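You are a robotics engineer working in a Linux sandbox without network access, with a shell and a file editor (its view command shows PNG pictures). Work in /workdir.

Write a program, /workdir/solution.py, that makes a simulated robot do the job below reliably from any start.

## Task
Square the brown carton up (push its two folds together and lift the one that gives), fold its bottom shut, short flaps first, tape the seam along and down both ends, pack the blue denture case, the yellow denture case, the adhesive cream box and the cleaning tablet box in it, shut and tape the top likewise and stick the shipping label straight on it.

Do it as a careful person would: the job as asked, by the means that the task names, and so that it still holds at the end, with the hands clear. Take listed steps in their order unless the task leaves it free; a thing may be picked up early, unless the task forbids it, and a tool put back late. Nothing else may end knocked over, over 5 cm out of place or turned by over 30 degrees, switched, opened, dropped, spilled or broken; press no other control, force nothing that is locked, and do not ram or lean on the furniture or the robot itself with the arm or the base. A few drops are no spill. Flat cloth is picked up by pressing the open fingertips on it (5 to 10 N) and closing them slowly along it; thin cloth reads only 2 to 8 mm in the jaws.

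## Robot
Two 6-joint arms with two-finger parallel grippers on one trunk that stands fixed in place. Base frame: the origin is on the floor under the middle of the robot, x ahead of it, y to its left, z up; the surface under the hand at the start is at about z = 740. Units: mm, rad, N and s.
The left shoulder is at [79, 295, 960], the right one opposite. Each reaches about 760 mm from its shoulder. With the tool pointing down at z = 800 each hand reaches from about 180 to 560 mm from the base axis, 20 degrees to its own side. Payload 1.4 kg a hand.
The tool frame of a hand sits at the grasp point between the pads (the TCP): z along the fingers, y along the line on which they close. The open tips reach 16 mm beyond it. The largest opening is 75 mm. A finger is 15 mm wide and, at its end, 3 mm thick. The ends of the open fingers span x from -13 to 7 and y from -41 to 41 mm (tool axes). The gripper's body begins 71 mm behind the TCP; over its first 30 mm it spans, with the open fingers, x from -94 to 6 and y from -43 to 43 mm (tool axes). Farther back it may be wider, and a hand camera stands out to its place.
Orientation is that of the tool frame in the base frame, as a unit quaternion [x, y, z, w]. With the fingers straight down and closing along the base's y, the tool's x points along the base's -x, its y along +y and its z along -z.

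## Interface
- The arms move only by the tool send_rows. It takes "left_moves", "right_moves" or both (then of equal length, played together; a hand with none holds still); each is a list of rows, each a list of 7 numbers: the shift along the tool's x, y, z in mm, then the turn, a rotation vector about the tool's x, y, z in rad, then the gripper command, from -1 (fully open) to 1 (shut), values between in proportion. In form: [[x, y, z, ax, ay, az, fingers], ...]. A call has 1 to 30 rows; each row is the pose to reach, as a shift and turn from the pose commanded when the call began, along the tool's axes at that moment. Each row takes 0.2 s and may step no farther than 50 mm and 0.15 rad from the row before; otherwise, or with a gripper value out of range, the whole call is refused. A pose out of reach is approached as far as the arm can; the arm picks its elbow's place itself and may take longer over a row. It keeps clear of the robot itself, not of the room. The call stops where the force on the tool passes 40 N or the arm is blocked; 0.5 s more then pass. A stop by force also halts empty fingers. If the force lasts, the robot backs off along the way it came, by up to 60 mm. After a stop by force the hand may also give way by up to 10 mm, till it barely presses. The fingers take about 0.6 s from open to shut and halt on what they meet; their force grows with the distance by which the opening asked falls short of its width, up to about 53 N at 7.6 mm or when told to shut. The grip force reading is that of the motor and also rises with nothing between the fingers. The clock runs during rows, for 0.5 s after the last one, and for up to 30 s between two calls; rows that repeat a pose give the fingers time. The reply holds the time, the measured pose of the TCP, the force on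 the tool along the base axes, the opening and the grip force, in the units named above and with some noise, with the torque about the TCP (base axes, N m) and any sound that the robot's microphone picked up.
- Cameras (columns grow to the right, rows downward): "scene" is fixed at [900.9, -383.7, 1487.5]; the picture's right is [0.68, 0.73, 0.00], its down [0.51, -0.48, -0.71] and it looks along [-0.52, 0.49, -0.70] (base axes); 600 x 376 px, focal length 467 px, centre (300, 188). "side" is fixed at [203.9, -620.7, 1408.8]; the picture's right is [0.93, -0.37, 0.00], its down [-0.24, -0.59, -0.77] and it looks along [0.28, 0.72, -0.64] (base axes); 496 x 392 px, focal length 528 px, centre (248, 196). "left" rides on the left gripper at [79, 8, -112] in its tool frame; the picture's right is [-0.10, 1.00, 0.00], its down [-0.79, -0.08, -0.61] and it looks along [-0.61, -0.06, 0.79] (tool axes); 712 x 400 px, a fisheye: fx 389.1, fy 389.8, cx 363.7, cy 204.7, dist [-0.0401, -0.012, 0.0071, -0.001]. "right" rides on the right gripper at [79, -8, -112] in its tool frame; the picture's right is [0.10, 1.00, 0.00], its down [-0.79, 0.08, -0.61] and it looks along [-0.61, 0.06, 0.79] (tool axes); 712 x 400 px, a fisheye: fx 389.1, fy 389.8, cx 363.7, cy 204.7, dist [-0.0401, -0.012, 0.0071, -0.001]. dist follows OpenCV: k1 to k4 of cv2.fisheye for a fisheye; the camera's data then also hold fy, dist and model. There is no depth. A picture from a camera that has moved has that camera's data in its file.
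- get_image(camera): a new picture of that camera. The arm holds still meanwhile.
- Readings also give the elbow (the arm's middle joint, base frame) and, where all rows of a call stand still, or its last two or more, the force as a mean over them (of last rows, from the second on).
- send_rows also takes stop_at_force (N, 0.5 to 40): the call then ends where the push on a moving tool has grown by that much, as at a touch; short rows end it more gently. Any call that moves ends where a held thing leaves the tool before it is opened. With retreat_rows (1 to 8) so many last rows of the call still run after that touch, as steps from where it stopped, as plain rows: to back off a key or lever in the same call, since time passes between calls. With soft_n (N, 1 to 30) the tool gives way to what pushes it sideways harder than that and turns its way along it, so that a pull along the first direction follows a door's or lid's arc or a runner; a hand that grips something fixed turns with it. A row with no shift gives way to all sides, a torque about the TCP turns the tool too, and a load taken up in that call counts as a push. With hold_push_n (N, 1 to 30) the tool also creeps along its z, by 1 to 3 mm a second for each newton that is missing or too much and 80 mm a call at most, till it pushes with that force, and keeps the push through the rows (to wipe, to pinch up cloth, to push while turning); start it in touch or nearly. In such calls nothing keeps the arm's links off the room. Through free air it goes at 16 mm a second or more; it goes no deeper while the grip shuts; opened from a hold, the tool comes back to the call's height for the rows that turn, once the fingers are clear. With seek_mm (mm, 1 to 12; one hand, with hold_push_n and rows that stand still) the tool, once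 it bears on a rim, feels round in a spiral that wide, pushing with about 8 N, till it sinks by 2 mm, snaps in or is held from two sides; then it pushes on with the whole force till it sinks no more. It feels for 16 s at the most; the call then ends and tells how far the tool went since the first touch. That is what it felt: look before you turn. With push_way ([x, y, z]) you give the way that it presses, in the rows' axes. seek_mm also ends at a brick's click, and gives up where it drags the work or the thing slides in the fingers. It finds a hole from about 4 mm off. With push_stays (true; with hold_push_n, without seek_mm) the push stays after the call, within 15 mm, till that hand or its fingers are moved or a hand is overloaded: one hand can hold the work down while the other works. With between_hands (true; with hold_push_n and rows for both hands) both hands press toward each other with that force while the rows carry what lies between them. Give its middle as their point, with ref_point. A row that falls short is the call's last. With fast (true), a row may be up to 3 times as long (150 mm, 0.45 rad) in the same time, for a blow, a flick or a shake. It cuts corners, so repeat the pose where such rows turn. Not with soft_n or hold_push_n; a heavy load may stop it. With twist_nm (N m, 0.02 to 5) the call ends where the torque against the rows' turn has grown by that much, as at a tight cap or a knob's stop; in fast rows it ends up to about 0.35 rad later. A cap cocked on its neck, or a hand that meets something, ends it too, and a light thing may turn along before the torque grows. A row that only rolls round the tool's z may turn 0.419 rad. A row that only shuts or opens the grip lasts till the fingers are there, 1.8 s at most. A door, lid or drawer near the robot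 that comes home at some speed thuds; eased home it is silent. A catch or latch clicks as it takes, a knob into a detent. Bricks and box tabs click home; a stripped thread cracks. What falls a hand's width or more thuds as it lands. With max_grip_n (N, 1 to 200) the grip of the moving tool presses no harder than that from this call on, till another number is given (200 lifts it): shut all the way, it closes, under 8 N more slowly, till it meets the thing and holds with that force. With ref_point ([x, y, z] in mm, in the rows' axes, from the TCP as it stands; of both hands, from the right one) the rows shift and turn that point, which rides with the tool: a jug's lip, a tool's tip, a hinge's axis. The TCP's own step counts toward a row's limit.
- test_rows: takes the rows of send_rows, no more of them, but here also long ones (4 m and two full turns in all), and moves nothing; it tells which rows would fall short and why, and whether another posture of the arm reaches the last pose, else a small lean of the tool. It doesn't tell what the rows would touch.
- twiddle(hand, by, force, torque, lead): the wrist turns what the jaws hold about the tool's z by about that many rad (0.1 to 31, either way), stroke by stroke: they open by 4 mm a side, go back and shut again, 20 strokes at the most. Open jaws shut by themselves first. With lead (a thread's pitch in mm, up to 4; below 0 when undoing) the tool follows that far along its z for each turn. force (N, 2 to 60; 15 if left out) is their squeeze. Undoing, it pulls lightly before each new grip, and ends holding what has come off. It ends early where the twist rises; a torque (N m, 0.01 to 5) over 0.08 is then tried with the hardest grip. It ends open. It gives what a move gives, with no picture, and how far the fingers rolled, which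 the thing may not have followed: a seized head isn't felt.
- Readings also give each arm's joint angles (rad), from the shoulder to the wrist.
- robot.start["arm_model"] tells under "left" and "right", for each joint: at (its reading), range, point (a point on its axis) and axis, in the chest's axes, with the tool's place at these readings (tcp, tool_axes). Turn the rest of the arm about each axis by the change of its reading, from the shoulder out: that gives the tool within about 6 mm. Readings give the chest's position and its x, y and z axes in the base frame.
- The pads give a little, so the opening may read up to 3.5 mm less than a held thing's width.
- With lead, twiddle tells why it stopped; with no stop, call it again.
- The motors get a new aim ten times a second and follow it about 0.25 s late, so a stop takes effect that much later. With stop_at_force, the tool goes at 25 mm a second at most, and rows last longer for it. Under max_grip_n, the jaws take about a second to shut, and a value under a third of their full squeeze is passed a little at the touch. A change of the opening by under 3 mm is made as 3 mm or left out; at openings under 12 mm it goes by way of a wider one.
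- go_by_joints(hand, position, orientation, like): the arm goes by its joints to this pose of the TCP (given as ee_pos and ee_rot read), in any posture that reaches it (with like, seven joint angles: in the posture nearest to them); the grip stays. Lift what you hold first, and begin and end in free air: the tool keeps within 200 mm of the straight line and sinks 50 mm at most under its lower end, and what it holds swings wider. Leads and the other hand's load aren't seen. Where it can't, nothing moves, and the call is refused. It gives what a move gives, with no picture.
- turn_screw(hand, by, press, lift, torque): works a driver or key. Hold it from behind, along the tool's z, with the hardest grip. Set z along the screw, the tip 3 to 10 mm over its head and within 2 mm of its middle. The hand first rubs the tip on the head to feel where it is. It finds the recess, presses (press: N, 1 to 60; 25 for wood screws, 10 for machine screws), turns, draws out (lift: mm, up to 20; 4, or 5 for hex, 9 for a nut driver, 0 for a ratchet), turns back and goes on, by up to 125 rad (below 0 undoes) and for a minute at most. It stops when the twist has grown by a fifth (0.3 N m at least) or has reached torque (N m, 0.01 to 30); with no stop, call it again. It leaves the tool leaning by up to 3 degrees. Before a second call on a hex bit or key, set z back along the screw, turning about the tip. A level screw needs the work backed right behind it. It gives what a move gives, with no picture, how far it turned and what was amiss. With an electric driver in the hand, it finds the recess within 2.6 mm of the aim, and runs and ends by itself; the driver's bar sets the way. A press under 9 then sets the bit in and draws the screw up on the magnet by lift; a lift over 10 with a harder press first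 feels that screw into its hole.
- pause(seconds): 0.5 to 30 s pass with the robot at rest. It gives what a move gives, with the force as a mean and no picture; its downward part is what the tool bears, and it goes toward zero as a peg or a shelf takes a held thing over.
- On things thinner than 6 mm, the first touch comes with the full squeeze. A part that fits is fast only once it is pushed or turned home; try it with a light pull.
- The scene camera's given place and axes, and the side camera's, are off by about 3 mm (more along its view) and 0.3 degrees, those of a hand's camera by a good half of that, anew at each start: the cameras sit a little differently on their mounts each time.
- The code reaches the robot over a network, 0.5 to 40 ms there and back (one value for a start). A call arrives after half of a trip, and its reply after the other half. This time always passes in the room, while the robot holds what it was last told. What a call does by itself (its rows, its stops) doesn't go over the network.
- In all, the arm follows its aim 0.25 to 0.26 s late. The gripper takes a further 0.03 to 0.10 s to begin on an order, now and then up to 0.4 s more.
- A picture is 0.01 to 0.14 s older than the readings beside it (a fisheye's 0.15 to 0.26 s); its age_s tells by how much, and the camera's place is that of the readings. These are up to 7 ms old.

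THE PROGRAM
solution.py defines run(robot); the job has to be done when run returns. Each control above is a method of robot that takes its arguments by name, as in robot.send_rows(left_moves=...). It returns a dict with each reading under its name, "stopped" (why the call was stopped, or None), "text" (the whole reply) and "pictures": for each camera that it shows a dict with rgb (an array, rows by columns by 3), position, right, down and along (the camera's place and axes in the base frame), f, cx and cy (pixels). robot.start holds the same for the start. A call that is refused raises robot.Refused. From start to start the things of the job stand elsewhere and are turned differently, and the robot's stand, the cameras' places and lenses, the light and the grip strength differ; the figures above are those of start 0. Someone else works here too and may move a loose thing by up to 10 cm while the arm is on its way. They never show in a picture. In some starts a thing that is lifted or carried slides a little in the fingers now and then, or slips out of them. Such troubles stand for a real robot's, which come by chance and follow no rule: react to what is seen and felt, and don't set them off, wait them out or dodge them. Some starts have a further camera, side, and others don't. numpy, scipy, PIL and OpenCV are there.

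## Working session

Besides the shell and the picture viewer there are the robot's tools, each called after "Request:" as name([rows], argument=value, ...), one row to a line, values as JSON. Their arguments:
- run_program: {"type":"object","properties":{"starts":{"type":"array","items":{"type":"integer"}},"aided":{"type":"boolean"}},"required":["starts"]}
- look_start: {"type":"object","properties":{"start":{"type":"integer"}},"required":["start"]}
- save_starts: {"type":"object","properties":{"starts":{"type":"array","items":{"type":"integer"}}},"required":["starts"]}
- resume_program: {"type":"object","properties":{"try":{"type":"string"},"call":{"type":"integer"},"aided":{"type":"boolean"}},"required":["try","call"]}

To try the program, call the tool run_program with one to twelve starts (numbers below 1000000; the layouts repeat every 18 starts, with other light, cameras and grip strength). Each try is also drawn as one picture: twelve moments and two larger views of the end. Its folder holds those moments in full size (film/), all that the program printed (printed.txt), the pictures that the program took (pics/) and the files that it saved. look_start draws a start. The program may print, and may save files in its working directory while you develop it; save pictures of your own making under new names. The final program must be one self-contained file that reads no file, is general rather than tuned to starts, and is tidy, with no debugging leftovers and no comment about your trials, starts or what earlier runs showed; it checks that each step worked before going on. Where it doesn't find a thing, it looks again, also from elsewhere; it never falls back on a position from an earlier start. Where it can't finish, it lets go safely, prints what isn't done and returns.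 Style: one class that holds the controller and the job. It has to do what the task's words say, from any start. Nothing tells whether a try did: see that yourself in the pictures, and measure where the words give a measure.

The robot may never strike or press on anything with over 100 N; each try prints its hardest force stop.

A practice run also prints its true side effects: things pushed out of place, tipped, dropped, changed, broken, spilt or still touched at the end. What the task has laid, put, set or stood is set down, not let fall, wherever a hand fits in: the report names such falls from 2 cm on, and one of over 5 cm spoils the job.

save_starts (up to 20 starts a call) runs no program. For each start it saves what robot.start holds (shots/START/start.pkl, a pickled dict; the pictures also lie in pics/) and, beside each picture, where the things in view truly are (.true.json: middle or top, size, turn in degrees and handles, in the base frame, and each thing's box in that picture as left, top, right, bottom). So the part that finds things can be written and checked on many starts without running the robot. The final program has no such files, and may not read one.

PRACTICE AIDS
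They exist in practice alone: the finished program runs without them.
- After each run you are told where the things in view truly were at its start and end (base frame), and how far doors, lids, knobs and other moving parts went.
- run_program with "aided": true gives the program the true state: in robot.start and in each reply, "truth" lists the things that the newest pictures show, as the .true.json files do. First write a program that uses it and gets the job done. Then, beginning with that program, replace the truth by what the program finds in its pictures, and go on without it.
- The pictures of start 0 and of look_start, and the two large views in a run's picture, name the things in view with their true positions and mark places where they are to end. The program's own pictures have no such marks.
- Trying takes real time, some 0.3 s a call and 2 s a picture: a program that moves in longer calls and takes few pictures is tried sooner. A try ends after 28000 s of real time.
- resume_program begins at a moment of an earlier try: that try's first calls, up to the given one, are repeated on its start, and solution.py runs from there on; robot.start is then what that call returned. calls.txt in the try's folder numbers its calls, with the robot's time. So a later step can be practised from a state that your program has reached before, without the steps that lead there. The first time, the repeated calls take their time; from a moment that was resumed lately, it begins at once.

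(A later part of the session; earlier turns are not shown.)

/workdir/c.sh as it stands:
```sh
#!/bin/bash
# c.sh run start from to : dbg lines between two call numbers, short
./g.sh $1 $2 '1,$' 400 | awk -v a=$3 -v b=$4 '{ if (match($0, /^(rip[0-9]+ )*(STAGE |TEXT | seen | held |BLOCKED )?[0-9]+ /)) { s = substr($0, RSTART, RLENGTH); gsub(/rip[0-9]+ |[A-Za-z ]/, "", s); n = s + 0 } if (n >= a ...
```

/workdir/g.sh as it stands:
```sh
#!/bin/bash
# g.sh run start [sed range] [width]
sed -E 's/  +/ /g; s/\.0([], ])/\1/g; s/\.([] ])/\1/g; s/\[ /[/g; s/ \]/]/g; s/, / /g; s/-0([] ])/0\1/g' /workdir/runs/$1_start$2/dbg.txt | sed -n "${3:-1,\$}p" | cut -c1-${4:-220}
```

```bash
cd /workdir && cat f/70_pack.py f/80_label.py f/dev0.py f/dev1.py
```

```text
    # Packing

    def plan_taking(self, name, room, freedom, rest, *bounds):
        """The best way to pick a box up and to do the rest. freedom limits how far the jaws are off its middle, lean, tilt and twist.
        Gives the room to spare, the hand, its opening and its path, and what rest gives besides its own room and its liking."""
        box, plans = within(self.at[name], HULLS[name][0]), []
        half, wide = box[2], min(75, 2 * box[2][1] + 14 + freedom[3])
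        for hand, facing, flip in itertools.product(HANDS, (0, 180), (0, 180)):
            def plan(along, lean, tilt, twist, *way):
                grip = tool_at(vec(along, 0, half[2] - 12 - abs(tilt) * half[1] / 90), turn(EY, lean) @ frame(-EZ, EY))
                path = within((box[0], box[1] @ turn(EZ, facing + twist) @ turn(EX, tilt)), grip)
                path = shifted(withdrawn(path, vec(60, 14, 0, 20)), times(vec(0, 0, 0, 45), EZ))
                arm = self.spheres(hand, path, wide)
                own = least(self.gaps(arm, room, table=TABLE - 5).min(-1) - 3, 3 * box_gap(arm, box)[:, 1:3].min((-1, -2)) - 9, 12)
                spare, liking, *more = rest(hand, arm, grip, flip, tilt, *way)
                return own + spare + liking - (abs(along) / 8 + abs(lean) / 20 + abs(tilt) / 4 + abs(twist) / 6)[:, 0], least(own, spare), path, *more

            if size((box[0] - vec(60, 300 * SIDE[hand], 0))[:2]) < 760:
                rival = max([-10] + [other[0] for other in plans])
                way, best = search(lambda *way: plan(*way)[0], *((-most, most) for most in freedom), *bounds, crowd=64, rounds=16, rival=rival)
                _, (spare,), *paths = plan(*way[:, None, None])
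                plans.append((best, spare, hand, wide, *((places[0], axes[0]) for places, axes in map(rows, paths))))
                if getattr(self, "loud", 0): say("    ", hand, facing, flip, way.round(), best, spare)  #DEV
        if not plans:
            raise RuntimeError(f"the {name} is out of reach")
        return max(plans, key=lambda plan: plan[0])[1:]

    def setting_room(self, hand, name, grip, laid, boxes):
        """The room to spare for a box that goes along a path, and for the hand that holds it."""
        arm = self.spheres(hand, within(laid, grip), GOODS[name][1] + 8)
        return least(3 * self.gaps(arm, boxes, table=TABLE - 5).min(-1) - 3, clearance(outline(laid, GOODS[name] / 2, 2), boxes) + 4, 12)

    def plan_packing(self, name):
        carton, (*slot, yaw, play), half, out = self.at["carton"], SLOTS[name], GOODS[name] / 2, np.linspace(0, 1, 6)
        boxes = self.room(name, "carton") + walls(carton)

        def rest(hand, arm, grip, flip, slant, tilt, pitch, slide, *entry):
            axes = turn(EZ, yaw + flip) @ spin(vec(tilt * (1 - out / 2), pitch, 0))
            low = np.maximum(apply(np.abs(axes), half)[..., 2] + 2, half[2] + (16 if slot[2] < -40 else 8))
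            places = times(1 - out, vec(*slot) + times(slide, turn(EZ, yaw)[:, 0])) + times(out, vec(*entry, 135))
            laid = within(carton, (places + times(low, EZ), axes))
            return self.setting_room(hand, name, grip, laid, boxes), 0, within(laid, grip), laid

        return self.plan_taking(name, self.room(name), (15, 45, 6, 12), rest, (-27, 27), (-10, 10), (-play, play), (-50, 50), (-30, 30))

    def plan_fetching(self, name):
        """A way to set a box down where a hand can take it from straight above."""
        room, half = self.room(name), GOODS[name] / 2

        def rest(hand, arm, grip, flip, tilt, u, v, yaw):
            laid = resting(within(self.bench, (vec(u, v, vec(2, 60)), EYE))[0], turn(EZ, yaw + flip) @ turn(EX, tilt / 2), half)
            above = np.max([self.gaps(self.spheres(either, (laid[0][:, :1], leaning(0, 0, yaw + vec(0, 180))), 75), room, table=0) for either in HANDS], (0, 2))
            spare = least(self.setting_room(hand, name, grip, laid, [grown(box, 12) for box in room]), self.on_bench(outline(laid, half, 2)))
            return spare, least(above, 25), within(laid, grip), laid

        return self.plan_taking(name, room, LOOSE_GRIP, rest, (-120, 150), (-340, 300), (-110, 110))

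    def packing_place(self, name):
        """A place for the open carton between the arms, which leaves a hand room to take that box and lets it reach in."""
        *slot, twist, _ = SLOTS[name]

        def rest(hand, arm, grip, flip, tilt, x, y, yaw):
            place, axes = level(x, y, yaw, self.at["carton"][0][2]), turn(EZ, twist + flip)
            laid = within(place, (slot + times(vec(30, 165), EZ), axes @ turn(EX, np.clip(slot @ axes[:, 1], -22, 22))))
            reach = self.spheres(hand, within(laid, (grip[0], frame(-EZ, EY))))[2].min(-1).clip(-20, 10)
            spare = least(self.carton_room(x, y, yaw), clearance(arm, [grown(body(place, 118), vec(0, 18, 0))]), 20)
            return spare, reach - 10 - (np.hypot(x - 340, y - 50) / 15 + abs(yaw - 39) / 4 + apart(place, self.at["carton"]) / 15)[:, 0], place

        return row(self.plan_taking(name, self.room(name, "carton"), LOOSE_GRIP, rest, (290, 480), (-160, 300), (10, 70))[-1], 0)

    def plan_box(self, name, needed):
        """The way into the carton if it has the needed room, else perhaps one to a better place; and which of them it is.
        The carton is moved first where that helps."""
        spare, *plan = self.plan_packing(name)
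        say("plan", name, plan[0], spare)  #DEV
        if spare < 5:
            self.bring_carton(self.packing_place(name))
            self.open_wide()
            spare, *plan = self.plan_packing(name)
            say("plan", name, plan[0], spare)  #DEV
        if spare < needed:
            easier, *other = self.plan_fetching(name)
            say("fetch", other[0], easier)  #DEV
            if easier > max(spare + 2, -16):
                return *other, False
        if spare < -12:
            raise RuntimeError(f"there is no room to take the {name}")
        return *plan, True

    def carry(self, name, needed):
        """Takes a box into the carton, or to a better place. Tells whether it was let go in the carton."""
        hand, taking, setting, laid, packing = self.approach(name, lambda: self.plan_box(name, needed))
        upper = np.arange(len(setting[0]) // 2, len(setting[0]))
        self.make_way(hand, row(setting, [-1, 0]))
        self.follow(20, **{hand: withdrawn(row(taking, 2), vec(55, 22))})
        self.move(5, **{hand: row(taking, 2)})
        for near in 0, 5, 8:
            self.settle(hand, rounds=int(self.behind(hand) > near))
        self.show("at " + name, hand[0], self.at[name])  #DEV
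        if self.behind(hand) > 12 or not GOODS[name][2] - 6 < self.jaws(hand, 0, max_grip_n=12) < GOODS[name][1] + 12:
            say("MISSED", self.now[hand + "_opening"])  #DEV
            self.jaws(hand, 75, max_grip_n=200)
            self.move(**{hand: row(taking, 0)})
            return False
        say("width", self.now[hand + "_opening"])  #DEV
        self.hold(hand, name, within(inverse(row(setting, 0)), row(laid, 0)))
        self.move(8, **{hand: row(taking, 3)})
        if self.grips(hand):
            self.travel(hand, row(setting, -1))
        arrived = self.grips(hand)
        if arrived:
            self.settle(hand, rounds=1)
            if not (self.follow(30, **{hand: row(setting, upper[::-1])}) and self.move(9, **{hand: row(setting, 0)}) and self.behind(hand) < 22 - 2 * needed):
                self.move(12, **{hand: row(setting, upper)})
                raise RuntimeError(f"the {name} doesn't go down")
            self.settle(hand, rounds=int(3 < self.behind(hand) < 14))
            self.show("down", hand[0], self.at["carton"])  #DEV
            self.peek(hand); say("     item", (EVER[name]["centre"] - row(laid, 0)[0]) @ self.at["carton"][1], EVER[name]["tilt"])  #DEV
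            self.at[name] = level(*placing(row(laid, 0)), TABLE + SHAPES[name][1])
            self.jaws(hand, GOODS[name][1] + (8 if packing else 16))
            self.move(12, **{hand: setting})
        self.hold(hand, None)
        self.jaws(hand, GOODS[name][1] + 16, max_grip_n=200)
        return arrived and packing

    def spot_inside(self, name, views):
        """Where a box best shows in the carton, in the carton's axes, and how well."""
        x, y, under, yaw, _ = SLOTS[name]

        def pose(*place):
            return level(*place, under + SHAPES[name][1])

        place, quality = self.fit(name, lambda *place: shape(name, within(self.at["carton"], pose(*place))), (x, y, yaw), (45, 35, 40), views, walls(self.at["carton"]))
        say("     in", place, "q%d" % (100 * quality))  #DEV
        return pose(*place), quality

    def pack(self):
        """The easiest of the three lower boxes goes in first; the last box lies on them."""
        self.open_wide()
        demands = {name: [-12, -12, -6, -3, 0, 3] for name in GOODS}
        while waiting := [name for name in GOODS if name not in self.load]:
            name = waiting[0] if len(waiting) < 3 else max(waiting[:-1], key=lambda name: self.plan_packing(name)[0])
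            if not demands[name]:
                raise RuntimeError(f"the {name} can't be taken")
            self.stage(name)  #DEV
            packed = self.carry(name, demands[name].pop())
            pose, quality = self.spot_inside(name, self.seek("carton"))
            if packed or quality > SEEN:
                self.load[name], self.things[name] = pose, []
            else:
                self.seek(name)
            say("  inside", *(((EVER[n]["centre"] - self.at["carton"][0]) @ self.at["carton"][1]).round() for n in self.load), [round(EVER[n]["tilt"]) for n in self.load])  #DEV

    # The label

    def plan_labelling(self, spot):
        """The right hand's ways to take the label by its free end and to lay it on the spot."""
        label, room = self.at["label"], self.room("label", "carton")

        def taking(pitch, yaw, side):
            lifts = vec(80, 0, 0, 0, 25, 110) + sin(pitch) * vec(0, 0, 0, 21, 21, 0)
            return label_grip(shifted(label, times(lifts, EZ)), pitch + vec(15, 0, 0, 0, 15, 15), yaw, side, vec(30, 45, 0, -2, -5, -30))

        def laying(pitch, yaw, side):
            return label_grip(shifted(spot, times(vec(120, 70, 25, 8, 8), EZ)), pitch, yaw, side, vec(-70, -45, -8, 0, 50))

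        def score(low, steep, *way):
            arm = self.spheres("right", taking(low, *way), 24)
            return least(self.gaps(arm, self.room("label")).min(-1), self.gaps(self.spheres("right", laying(steep, *way)), room).min(-1), 20) \
                - (low / 5 + abs(steep - 35) / 5 + abs(way[0]) / 6)[:, 0]

        (low, steep, *way), best = search(score, (0, 45), (30, 50), (-50, 50), (-1, 1))
        say("label", vec(low, steep, *way), best)  #DEV
        return "right", 24, taking(low, *way), laying(steep, *way)

    def label_at(self, pose, views):
        """How far from that pose the label is shifted and turned, and how well it shows there."""
        found = self.fit("label", lambda *off: shape("label", within(pose, level(*off, 0))), (0, 0, 0), (20, 20, 12), views, [])  #DEV
        say("   label at", found[0], "q%d" % (100 * found[1]))  #DEV
        return self.fit("label", lambda *off: shape("label", within(pose, level(*off, 0))), (0, 0, 0), (20, 20, 12), views, [])

    def lay_label(self, spot):
        """The right hand peels the label off and lays it on the spot, and lets go while the left holds it down."""
        _, path, laying = self.approach("label", lambda: self.plan_labelling(spot))
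        self.move(right=row(path, 1))
        self.settle("right")
        for _ in range(3):
            self.follow(12, right=row(path, [2, 3]))
            if self.jaws("right", 0) < 1.2:
                break
            self.jaws("right", 24)
            path = shifted(path, -7 * self.at["label"][1][:, 0])
            self.move(right=row(path, 2))
        self.lab("gripped", self.at["label"])  #DEV
        self.move(6, right=row(path, [4, 5]))
        self.lab("peeled", self.at["label"])  #DEV
        self.make_way("right", laying)
        self.travel("right", row(laying, 0))
        self.settle("right")
        if self.label_at(self.at["label"], self.look("left", *self.offset))[1] > SEEN:
            raise RuntimeError("the label stays on its feeder")
        self.follow(15, right=row(laying, [1, 2, 3]))
        self.lab("laid", spot)  #DEV
        self.load["label"], self.things["label"] = within(inverse(self.at["carton"]), spot), self.things["label"][:1]
        self.dab(spot, 48, 24)
        self.jaws("right", 10)
        self.move(5, right=row(laying, 4))
        self.lab("let go", spot)  #DEV
        self.move(right=withdrawn(self.goal["right"], 60))
        self.ease_off()
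        self.watch("right", spot[0], self.spheres("left", shifted(self.goal["left"], times(vec(0, -75), spot[1][:, 0]))))

    def dab(self, spot, *places):
        """The left fingertips press the label on, to both sides of those places along it, and stay on the last."""
        room, still = self.room("carton"), [self.standing("right")]
        points = vec(np.repeat(places, 2), np.resize((19, -19, -19, 19), 2 * len(places)), 0)

        def touching(*lean):
            return within(spot, tool_at(points, leaning(*lean)))

        def score(*lean):
            return least(self.gaps(self.spheres("left", touching(*lean)), room, still).min(-1), 25) - np.hypot(*lean[:2])[:, 0] / 3

        lean, best = search(score, (-22, 22), (-28, 28), (-180, 180), crowd=32)
        say("rub", lean, best)  #DEV
        path = touching(*lean)
        self.travel("left", shifted(row(path, 0), 25 * EZ), 0)
        for k in range(len(points)):
            self.ease_off()
            self.follow(25, left=shifted(row(path, k), 15 * EZ))
            self.move(5, left=shifted(row(path, k), -EZ))
            self.press("left", -10 * EZ)
            self.settle("left", rounds=1)
            self.show("dab", "l", spot)  #DEV

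    def ease_off(self):
        if self.push["left"][0].any():
            self.relax("left")
            self.move(left=shifted(self.goal["left"], 18 * EZ))

    def stick_label(self):
        self.stage("label")  #DEV
        spot = within(self.at["carton"], (vec(0, 0, 50), EYE))
        if "label" in self.load:
            self.dab(spot, 48, 24, 0, -26, -49)
        else:
            self.lay_label(spot)
            self.dab(spot, 0, -26, -49)
        self.ease_off()
        views = self.seek("carton")
        (*_, askew), quality = self.label_at(within(self.at["carton"], self.load["label"]), views)
        self.lab("done", spot)  #DEV
        if quality < GLIMPSED or abs(askew) > 6:
            raise RuntimeError("the label isn't straight on the carton")


import pickle
np.set_printoptions(precision=1, suppress=True, linewidth=200)
DBG = open("dbg.txt", "w")
EVER = {}
TRUTH, LOG, STATES = {}, [], open("states.pkl", "wb")


def say(*a):
    print(*[round(float(k), 1) if isinstance(k, (float, np.floating)) else k for k in a], file=DBG, flush=True)


def true_frame(T):
    """Full pose from the truth: z toward the bottom flaps, and the shear."""
    shear = next((T[n]["now"] - 90 for n in ("left wall", "right wall") if n in T), 0)
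    names = [n for w, s in (("left wall", "left"), ("brown carton", "front"), ("right wall", "right"), ("back wall", "back")) for n in (w, s + " bottom flap", s + " top flap")]
    ang = lambda k: [T[n]["now"] if n in T else 0 for n in names[k::3]]
    boxes = panels((np.zeros(3), EYE), shear, ang(1), ang(2))
    A, B = (np.array(v, float) for v in zip(*[(box[0], T[n]["centre"]) for n, box in zip(names, boxes) if n in T]))
    R = Rotation.align_vectors(B - B.mean(0), A - A.mean(0))[0].as_matrix()
    return (B.mean(0) - R @ A.mean(0), R), shear, vec(*ang(1)), vec(*ang(2)), size((A - A.mean(0)) @ R.T - B + B.mean(0)).max()


def carton_error(T, pose, shear, upper):
    true, s, up, low, bad = true_frame(T)
    if true[1][:, 2] @ pose[1][:, 2] < 0:
        true, s, up = (true[0], true[1] @ turn(EX, 180)), -s, low[[0, 3, 2, 1]]
    if true[1][:, 0] @ pose[1][:, 0] < 0:
        true, up = (true[0], true[1] @ turn(EZ, 180)), up[[2, 3, 0, 1]]
    return [true[0].round(), round(heading(true[1][:, 0])), "err", (pose[0] - true[0]).round(), spun(pose[1] @ true[1].T).round(), "shear", s, "%+d" % round(shear - s), "flaps", up.round(), (upper - up).round()] + ["STALE"] * int(bad > 6)

    def noted(self, name, arguments):
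        self.calls = getattr(self, "calls", 0) + 1
        pickle.dump((self.calls, pickle.dumps({"was": {k: v for k, v in self.now.items() if k not in ("pictures", "text")}, **{k: v for k, v in vars(self).items() if k not in ("robot", "now", "views", "was") and not callable(v)}})), STATES)
        STATES.flush()
        for t in self.now.get("truth") or []:
            old = EVER.get(t["name"])
            if old and size(vec(*t["centre"]) - old["centre"]) > 12 and "label" not in t["name"].split()[1:] and "door" not in t["name"] and not any(n and n in t["name"] for n in (*self.held.values(), *self.load)) \
                    and ("carton" not in t["name"] or min(size(self.reading(h)[0] - t["centre"]) for h in HANDS) > 230 and name != "get_image"):
                say("MOVED", self.calls, t["name"], vec(*t["centre"]) - old["centre"], round(t["yaw"] - old["yaw"]), [round(size(self.reading(h)[0] - old["centre"])) for h in HANDS])
            TRUTH[t["name"].replace("brown carton ", "")] = EVER[t["name"].replace("brown carton ", "")] = t
        extra = [l for l in self.now["text"].split("\n") if l and not l.startswith(("time", "left_", "right_", "chest", "left joints", "right joints", "stops so far", "hardest press", "head pan"))]
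        if extra == ["heard: rip"]:
            print("rip%d" % self.calls, end=" ", file=DBG, flush=True)
        elif extra and name != "get_image":
            say("TEXT", self.calls, *extra)

    def show(self, tag="", hands="", ref=None):
        T = {t["name"].replace("brown carton ", ""): t for t in self.now.get("truth") or []}
        out = [self.calls, tag] + ["".join(w[0] for w in n.split()).replace("f", "F", n.startswith("front")) + "=%d" % t["now"] for n, t in sorted(T.items())
                                   if "now" in t and "door" not in n and "back wall" != n != "right wall" and abs(t["now"]) > 1.5]
        if "inside" in T:
            out += [T["inside"]["top"], "%d" % T["inside"]["yaw"]]
        elif ref is not None:
            out += [((vec(*T[n]["centre"]) - ref[0]) @ ref[1]).round() for n in ("back wall", "brown carton") if n in T][:1]
        if "brown carton" in T:
            out += ["t%d" % T["brown carton"]["tilt"]]
        for h in HANDS:
            if h[0] in hands:
                p, R = self.pose(h)
                spot = self.push[h][1]
                G = EYE if ref is None else ref[1]
                out += ["|" + h[0], ((self.point(h, spot) - (0 if ref is None else ref[0])) @ G).round() + 0, "e", ((self.point(h, spot) - within(self.goal[h], (spot, EYE))[0]) @ G).round() + 0,
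                        round(size(spun(R @ self.goal[h][1].T))), "F", (self.felt(h, spot) @ G).round() + 0]
        say(*out)

    def peek(self, *cameras):
        for camera in cameras or ("side", "scene"):
            if camera in self.robot.start["pictures"] or camera != "side" or True:
                try:
                    self.call("get_image", camera=camera)
                except self.robot.Refused:
                    pass

    def stage(self, text):
        say("STAGE", getattr(self, "calls", 0), "%ds" % self.now["time"], text)

    def restore(self):
        vars(self).update(pickle.loads(SAVED))

    def lab(self, tag, ref):
        self.peek("side", "right")
        t = TRUTH.get("shipping label")
        if t: say("   label", (vec(*t["centre"]) - ref[0]) @ ref[1], wrap(t["yaw"] - heading(ref[1][:, 0]), 90), {k: v for k, v in t.items() if k in ("tilt", "foot_top_z", "size")})
        self.show(tag, "r", ref)

    def keep(self, view):
        if type(self.robot).__name__ == "Fake": return
        with open("views.pkl", "ab") as f:
            pickle.dump({**{k: v for k, v in view.items() if k not in ("planes", "rgb", "clear", "clear nearby")}, "png": cv2.imencode(".png", view["rgb"])[1], "clear": cv2.imencode(".png", view["clear"])[1],
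                         "call": getattr(self, "calls", 0), "truth": self.now.get("truth")}, f)

    def judge(self, name, quality):
        T, out = TRUTH, []
        try:
            if name == "flat":
                f = T["front bottom flap"]; v = unit(vec(*f["axis"]) * (1, 1, 0)); u = np.cross(v, EZ); c = vec(*f["pivot"]) + 48 * u - 70 * v
                out = [placing(self.at["carton"]) - vec(*c[:2], heading(u))]
            elif name == "carton":
                out = carton_error(T, self.at["carton"], self.shear, self.upper)
            else:
                t = T[{"label": "shipping label", "gun": "red tape gun"}.get(name, name)]
                e = placing(self.at[name]) - vec(*t["centre"][:2], t["yaw"]); e[2] = wrap(e[2], 90); out = [e]
        except (KeyError, ValueError) as e:
            pass
        say("  seen", self.calls if hasattr(self, "calls") else 0, name[:6], "q%d" % (100 * quality), *out)

    def felt(self, hand, spot=TIP):
        q, w = self.angles(hand), np.array([0.35, 1.0, 0.8, 0.09, 0.1, 0.08])
        torque = STIFFNESS * self.lag(hand)
        torque = torque - self.torque(hand, q, self.weight[hand]) - friction(q, torque) * self.drag[hand]
        return np.linalg.lstsq(jacobian(hand, q, spot)[:, :3] / w[:, None], torque / w, rcond=None)[0]
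```

```bash
cd /workdir && ./c.sh 097 192 370 395 170; echo ------; ./c.sh 097 210 100 190 170
```

```text
370 tape bbf=85 [363 203 901] -155 |l [-114 -1 71] e [-2 -1 -2] 0 F [0 4 4]
372 tape bbf=85 [363 203 901] -155 |l [-84 -1 75] e [2 -1 2] 1 F [0 2 1]
373 tape bbf=85 [363 203 901] -155 |l [-81 -3 70] e [3 -3 6] 2 F [0 5 2]
r 374 tape [363 203 901] -155 |l [-85 0 63] e [-1 0 0] 0 F [0 6 -1]
r r r 379 tape [363 203 901] -155 |l [-39 1 65] e [1 1 2] 0 F [0 2 -7]
TEXT 380 right hand out of reach approached as far as the arm can: row 4 (row 4: the arm can't take that pose from this posture; short by 13 mm and 0.017 rad)
BLOCKED 388 30.5
388 tape [365 207 901] -155 |l [-25 3 67] e [-23 1 15] 7 F [3 -6 -13]
BLOCKED 389 44.1
389 tape [365 207 901] -155 |l [-42 10 72] e [-49 8 21] 11 F [2 -6 -5]
STAGE 389 575s TROUBLE the tape gun doesn't go along the seam
GIVEWAY 391 44.1
TEXT 393 heard: snap
------
 seen 100 carton q92 [324 321 746] -59 err [1 0 0] [0 0 0] shear -88 +0 flaps [0 0 0 0] [0 0 0 0]
own [-4.8 8.2] [-2.8 10.3]
raised 1.8 0.6 [0 1.1 1.8] [-0.6 -1.6 0.6]
TEXT 115 left hand out of reach approached as far as the arm can: row 2 (row 2: the arm would meet the robot's body; short by 7 mm and 0.035 rad)
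117 2 8 N gap 329.5 lw=2 [247 368 813] -58 t0 |l [-48 160 5] e [0 0 0] 0 F [0 0 -1] |r [6 -165 13] e [0 0 0] 0 F [0 1 0]
118 2 10 N gap 212.9 lw=2 [267 339 814] -59 t0 |l [-22 115 20] e [-21 -50 15] 13 F [0 0 0] |r [-10 -97 39] e [-9 68 28] 13 F [0 0 0]
119 14 10 N gap 214.1 lw=2 [267 339 814] -59 t0 |l [-23 115 20] e [-21 -50 15] 13 F [0 0 0] |r [-16 -95 61] e [-15 66 21] 12 F [0 0 0]
120 60 3 N gap 246.2 lw=2 [267 339 814] -59 t0 |l [-10 141 7] e [-9 -24 2] 6 F [0 2 2] |r [-10 -74 126] e [-9 21 -1] 4 F [-3 -2 2]
 seen 128 carton q96 [339 300 746] -59 err [-1 0 0] [0 0 0] shear -88 +0 flaps [0 0 0 0] [0 0 0 0]
STAGE 128 200s the carton doesn't come square
squaring [-5.9 29.2 -13.2 141.2 8 -30 37.6 20] -29.2
 seen 135 carton q94 [339 301 746] -59 err [1 0 0] [0 0 0] shear -88 +0 flaps [0 0 0 0] [0 0 0 0]
own [-2.9 9.4] [-0.6 10.5]
raised 1.8 3 [1.8 1.7 1.8] [5.5 10.2 15.1]
TEXT 150 left hand out of reach approached as far as the arm can: row 2 (row 2: the arm would meet the robot's body; short by 28 mm and 0.122 rad)
152 2 8 N gap 328.9 lw=2 [266 349 814] -56 t0 |l [-67 153 5] e [0 -1 0] 0 F [0 0 0] |r [17 -165 17] e [0 0 0] 0 F [0 1 0]
153 2 10 N gap 219.3 lw=2 [278 335 813] -58 t0 |l [-28 121 19] e [-22 -44 14] 11 F [1 0 1] |r [-16 -97 42] e [-11 68 30] 13 F [0 0 0]
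154 14 10 N gap 221 lw=2 [278 335 813] -58 t0 |l [-29 121 19] e [-23 -44 14] 11 F [1 0 1] |r [-18 -95 66] e [-13 66 25] 13 F [-1 -1 1]
155 60 3 N gap 238.9 lw=2 [278 335 813] -58 t0 |l [-21 133 12] e [-15 -32 7] 8 F [1 3 1] |r [-15 -75 129] e [-9 20 1] 4 F [-1 -1 0]
 seen 163 carton q95 [348 306 746] -59 err [-2 0 0] [0 0 0] shear -88 +0 flaps [0 0 0 0] [0 0 0 0]
STAGE 163 240s the carton doesn't come square
squaring [6.4 19.1 -13.1 143.1 12.3 -29.6 37 19.7] -24.7
 seen 170 carton q93 [348 306 746] -59 err [1 0 0] [0 0 0] shear -88 +0 flaps [0 0 0 0] [0 0 0 0]
own [-3.9 9.1] [-1.5 10.8]
raised 1.4 3 [-0.3 -1.1 1.4] [0.9 -0.4 4]
TEXT 185 left hand out of reach approached as far as the arm can: row 1 (row 1: the arm would meet the robot's body; short by 5 mm and 0.017 rad)
187 2 8 N gap 327.9 lw=2 [271 353 813] -58 t0 |l [-49 156 5] e [0 -1 0] 0 F [0 1 0] |r [33 -162 12] e [0 0 0] 0 F [0 0 0]
188 2 10 N gap 324.3 lw=2 [288 367 814] -67 t0 |l [-9 158 5] e [-16 -7 0] 4 F [2 -9 0] |r [18 -165 14] e [12 0 3] 2 F [-1 9 0]
189 14 10 N gap 324.7 lw=2 [282 371 818] -69 t3 |l [-9 159 5] e [-15 -6 0] 4 F [2 -9 0] |r [4 -165 29] e [-2 -4 -11] 1 F [-1 9 0]
190 18 15 N gap 321 lw=15 [285 369 814] -69 t0 |l [-9 160 4] e [-15 -5 0] 3 F [2 -14 0] |r [8 -158 47] e [1 0 -2] 1 F [-1 14 0]
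```

```bash
cd /workdir && ./c.sh 097 192 790 925 190
```

```text
797 short 121 btf=-15 Ftf=-15 ltf=131 rtf=130 [-1 -70 1] t89 |l [57 -2 21] e [4 -2 -2] 2 F [1 0 -2] |r [-57 2 19] e [-4 2 -4] 1 F [-2 -1 -2]
 seen 806 carton q87 [399 210 791] 23 err [0 0 0] [1 1 0] shear 0.3 +0 flaps [78 -15 79 -15] [-6 -1 -6 1]
STAGE 806 1204s long flaps
station [402.7 212.9 23.6 4.5] 12.8
 [11.8 12.2 11.8 35]
long [72.1 -67.9 -36.3 3.7 12.5] 11.4
second [0 16.6 -22 102 -27.4 -1.2] 12.5
811 gripped btf=-15 Ftf=-15 ltf=78 rtf=78 [0 -71 1] t89 |r [-54 -82 94] e [-1 0 1] 0 F [2 1 -1]
814 set btf=-14 Ftf=-15 ltf=78 rtf=78 [1 -70 1] t89 |r [-53 -82 94] e [0 0 1] 0 F [1 1 -1]
824 shorts btf=-14 Ftf=-15 ltf=98 rtf=101 [1 -70 1] t89 |l [0 12 42] e [0 -1 0] 0 F [-1 -2 0]
836 roll btf=59 Ftf=-15 ltf=98 rtf=101 [1 -67 1] t89 |l [-4 13 41] e [-4 1 -1] 1 F [0 2 3] |r [-53 -27 73] e [-1 2 2] 0 F [0 0 -1]
840 outside btf=59 Ftf=-15 ltf=87 rtf=87 [1 -67 1] t89 |l [0 123 88] e [0 -1 -1] 0 F [-1 2 2] |r [-53 -27 73] e [-1 2 2] 0 F [0 0 -1]
841 push -36 btf=59 Ftf=-15 ltf=87 rtf=87 [1 -67 1] t89 |l [0 104 90] e [0 0 0] 0 F [0 0 0] |r [-52 -28 73] e [0 1 2] 0 F [0 0 -1]
842 push -24 btf=59 Ftf=-13 ltf=87 rtf=87 [1 -67 1] t89 |l [-2 97 94] e [-2 2 -2] 1 F [0 0 1] |r [-53 -27 73] e [0 2 2] 0 F [0 0 -1]
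843 push -12 btf=60 Ftf=-4 ltf=87 rtf=87 [0 -68 0] |l [1 87 100] e [1 3 0] 0 F [0 -4 -1] |r [-53 -27 73] e [0 2 1] 1 F [0 2 -3]
844 push 0 btf=60 Ftf=-3 ltf=87 rtf=87 [-2 -72 1] t92 |l [2 77 100] e [2 4 -2] 0 F [0 -8 -1] |r [-55 -32 75] e [-2 -2 2] 1 F [0 6 -3]
845 push 12 btf=60 Ftf=-3 ltf=87 rtf=87 [-2 -75 -1] t95 |l [-1 68 97] e [-1 6 -5] 2 F [-1 -7 1] |r [-54 -39 76] e [-1 -7 -1] 2 F [0 7 -2]
846 push 24 btf=60 Ftf=-3 ltf=87 rtf=87 [-3 -74 -2] t99 |l [0 64 92] e [0 14 -6] 3 F [-1 -10 -1] |r [-54 -43 78] e [-1 -8 -2] 3 F [0 7 -3]
847 push 36 btf=59 Ftf=-3 ltf=87 rtf=87 [-2 -71 -2] t104 |l [1 61 87] e [1 20 -6] 4 F [-1 -13 -2] |r [-54 -46 79] e [-2 -8 -4] 3 F [0 6 -3]
848 push 48 btf=61 Ftf=-8 ltf=87 rtf=87 [-2 -71 -2] t105 |l [0 60 82] e [0 29 -4] 6 F [-1 -18 -5] |r [-55 -48 77] e [-2 -11 -6] 4 F [0 5 -3]
849 push 60 btf=61 Ftf=-8 ltf=87 rtf=87 [-3 -75 -2] t103 |l [-5 59 78] e [-5 34 1] 7 F [-1 -23 -9] |r [-56 -51 76] e [-3 -14 -6] 5 F [1 5 -3]
850 push 72 btf=59 Ftf=-8 ltf=87 rtf=87 [-4 -80 -2] t99 |l [-8 57 70] e [-8 38 4] 8 F [-1 -26 -10] |r [-57 -54 77] e [-4 -16 -5] 6 F [1 4 -2]
851 push 84 btf=51 Ftf=-4 ltf=86 rtf=87 [-6 -89 -1] t91 |l [-10 59 50] e [-10 42 -5] 10 F [0 -23 -6] |r [-59 -55 77] e [-6 -18 -5] 7 F [3 3 -2]
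852 push 97 btf=51 Ftf=-3 ltf=86 rtf=87 [-6 -89 -1] t91 |l [-10 59 50] e [-10 43 6] 10 F [0 -24 -12] |r [-59 -56 77] e [-7 -18 -6] 7 F [3 2 -2]
MOVED 853 label feeder [8 -14 0] 7 [245 263]
854 both btf=33 Ftf=-3 ltf=84 rtf=85 [405 156 749] 30 t91 |l [-19 24 42] e [-19 8 -3] 6 F [4 -11 1] |r [-53 -21 149] e [-1 3 1] 0 F [0 0 -1]
 seen 862 carton q78 [414 159 791] 32 err [-4 2 0] [0 0 5] shear 0.3 -4 flaps [85 -11 84 34] [-5 8 -4 -11]
STAGE 862 1271s the long flaps don't stay folded
STAGE 862 1271s long flaps
station [389 163.8 21.3 1.9] -1.1
 [-4.9 28 -4.9 35]
long [73.6 -59.9 -28.5 4 16.8] 4.5
second [0 9.3 -11.7 -8.8 -3.2 -2.1] 15.4
867 gripped btf=23 Ftf=-10 ltf=82 rtf=83 [-2 -74 -1] |r [-44 -56 94] e [0 -4 2] 1 F [1 0 -1]
870 set btf=22 Ftf=-10 ltf=81 rtf=82 [0 -69 -1] t91 |r [-43 -51 94] e [1 0 2] 1 F [0 0 -1]
872 outside btf=22 Ftf=-10 ltf=81 rtf=82 [0 -69 -1] t91 |l [-1 114 96] e [-1 0 -1] 0 F [0 0 1] |r [-43 -51 94] e [1 0 2] 1 F [0 0 -1]
873 push -22 btf=58 Ftf=-2 ltf=87 rtf=87 [-5 -68 0] |l [3 98 98] e [3 4 1] 2 F [-1 -1 2] |r [-46 -26 76] e [-1 3 4] 2 F [1 -1 -2]
874 push -11 btf=58 Ftf=-2 ltf=87 rtf=87 [-5 -69 0] |l [0 88 99] e [0 4 -2] 0 F [-1 -1 1] |r [-46 -27 75] e [-2 2 3] 2 F [1 -1 -2]
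875 push 0 btf=58 Ftf=-2 ltf=87 rtf=87 [-6 -76 -1] t91 |l [3 77 100] e [3 3 -2] 1 F [-1 -3 2] |r [-45 -33 76] e [0 -4 3] 2 F [0 1 -2]
876 push 10 btf=57 ltf=87 rtf=87 [-8 -80 -1] t93 |l [3 65 105] e [3 2 3] 2 F [-1 -8 -1] |r [-45 -39 78] e [-1 -8 2] 2 F [0 6 -2]
877 push 20 btf=55 ltf=87 rtf=87 [-8 -85 -1] t94 |l [5 55 108] e [5 1 8] 2 F [-2 -8 -5] |r [-46 -44 81] e [-1 -10 2] 3 F [1 7 -1]
878 push 31 btf=45 Ftf=26 ltf=86 rtf=86 [-8 -83 0] |l [-1 44 93] e [-1 0 -3] 1 F [-1 -5 0] |r [-46 -43 85] e [-2 -6 3] 3 F [2 6 -2]
879 push 42 btf=43 Ftf=34 ltf=85 rtf=86 [-8 -83 1] t89 |l [-2 38 89] e [-2 3 -1] 1 F [-1 -5 -2] |r [-46 -43 87] e [-1 -6 4] 3 F [1 5 -3]
880 push 53 btf=43 Ftf=46 ltf=86 rtf=86 [-8 -83 1] t89 |l [-3 31 82] e [-3 2 0] 1 F [-1 -4 -4] |r [-46 -44 86] e [-2 -6 3] 3 F [2 4 -2]
881 push 64 btf=43 Ftf=57 ltf=87 rtf=87 [-8 -83 1] t89 |l [-3 25 76] e [-3 2 2] 1 F [-1 -4 -5] |r [-46 -44 86] e [-2 -6 3] 3 F [2 3 -2]
882 push 75 btf=42 Ftf=71 ltf=88 rtf=88 [-9 -82 1] t89 |l [-4 20 65] e [-4 1 1] 1 F [0 -2 -4] |r [-46 -44 86] e [-2 -7 3] 3 F [2 2 -2]
883 push 86 btf=42 Ftf=85 [-9 -82 1] t89 |l [-4 18 56] e [-4 1 1] 1 F [0 -1 -5] |r [-46 -45 86] e [-2 -7 4] 3 F [1 1 -2]
884 push 97 btf=42 [-8 -83 1] t89 |l [-3 17 52] e [-3 1 7] 1 F [1 -2 -8] |r [-46 -45 86] e [-2 -7 3] 3 F [1 1 -1]
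886 both btf=34 [-8 -83 0] t89 |l [-4 17 52] e [-4 1 7] 1 F [1 -1 -8] |r [-46 -22 147] e [-2 2 -1] 0 F [0 0 -1]
 seen 894 carton q89 [393 153 790] 15 err [0 -2 1] [1 0 1] shear 0.3 -1 flaps [86 50 87 34] [-6 -1 -7 0]
STAGE 894 1318s hold
898 down btf=34 Ftf=50 ltf=87 rtf=86 [1 -70 1] t89 |r [14 22 127] e [2 0 5] 1 F [0 0 0]
901 down btf=52 Ftf=50 ltf=86 rtf=87 [1 -70 1] t89 |r [14 50 111] e [2 -1 1] 1 F [0 1 -1]
904 down btf=51 Ftf=52 ltf=87 rtf=87 [0 -71 -1] t91 |r [16 47 100] e [3 7 16] 3 F [-1 -1 -4]
BLOCKED 905 25.7
905 down btf=52 Ftf=53 ltf=87 rtf=87 [0 -71 -1] t91 |r [14 47 98] e [1 13 23] 4 F [-1 -1 -5]
909 hold btf=85 [-2 -77 -1] t91 |r [7 24 51] e [-7 8 5] 1 F [1 -3 -10]
 seen 915 carton q89 [392 146 790] 15 err [0 -2 1] [0 0 0] shear 0.3 +0 flaps [90 90 90 86] [0 0 0 4]
STAGE 915 1336s take gun
 seen 919 gun q94 [-1.7 -1.2 -0.4]
924 at gun btf=85 [191 -459 21] |l [-44 -15 -24] e [0 1 -1] 0 F [0 0 1]
```

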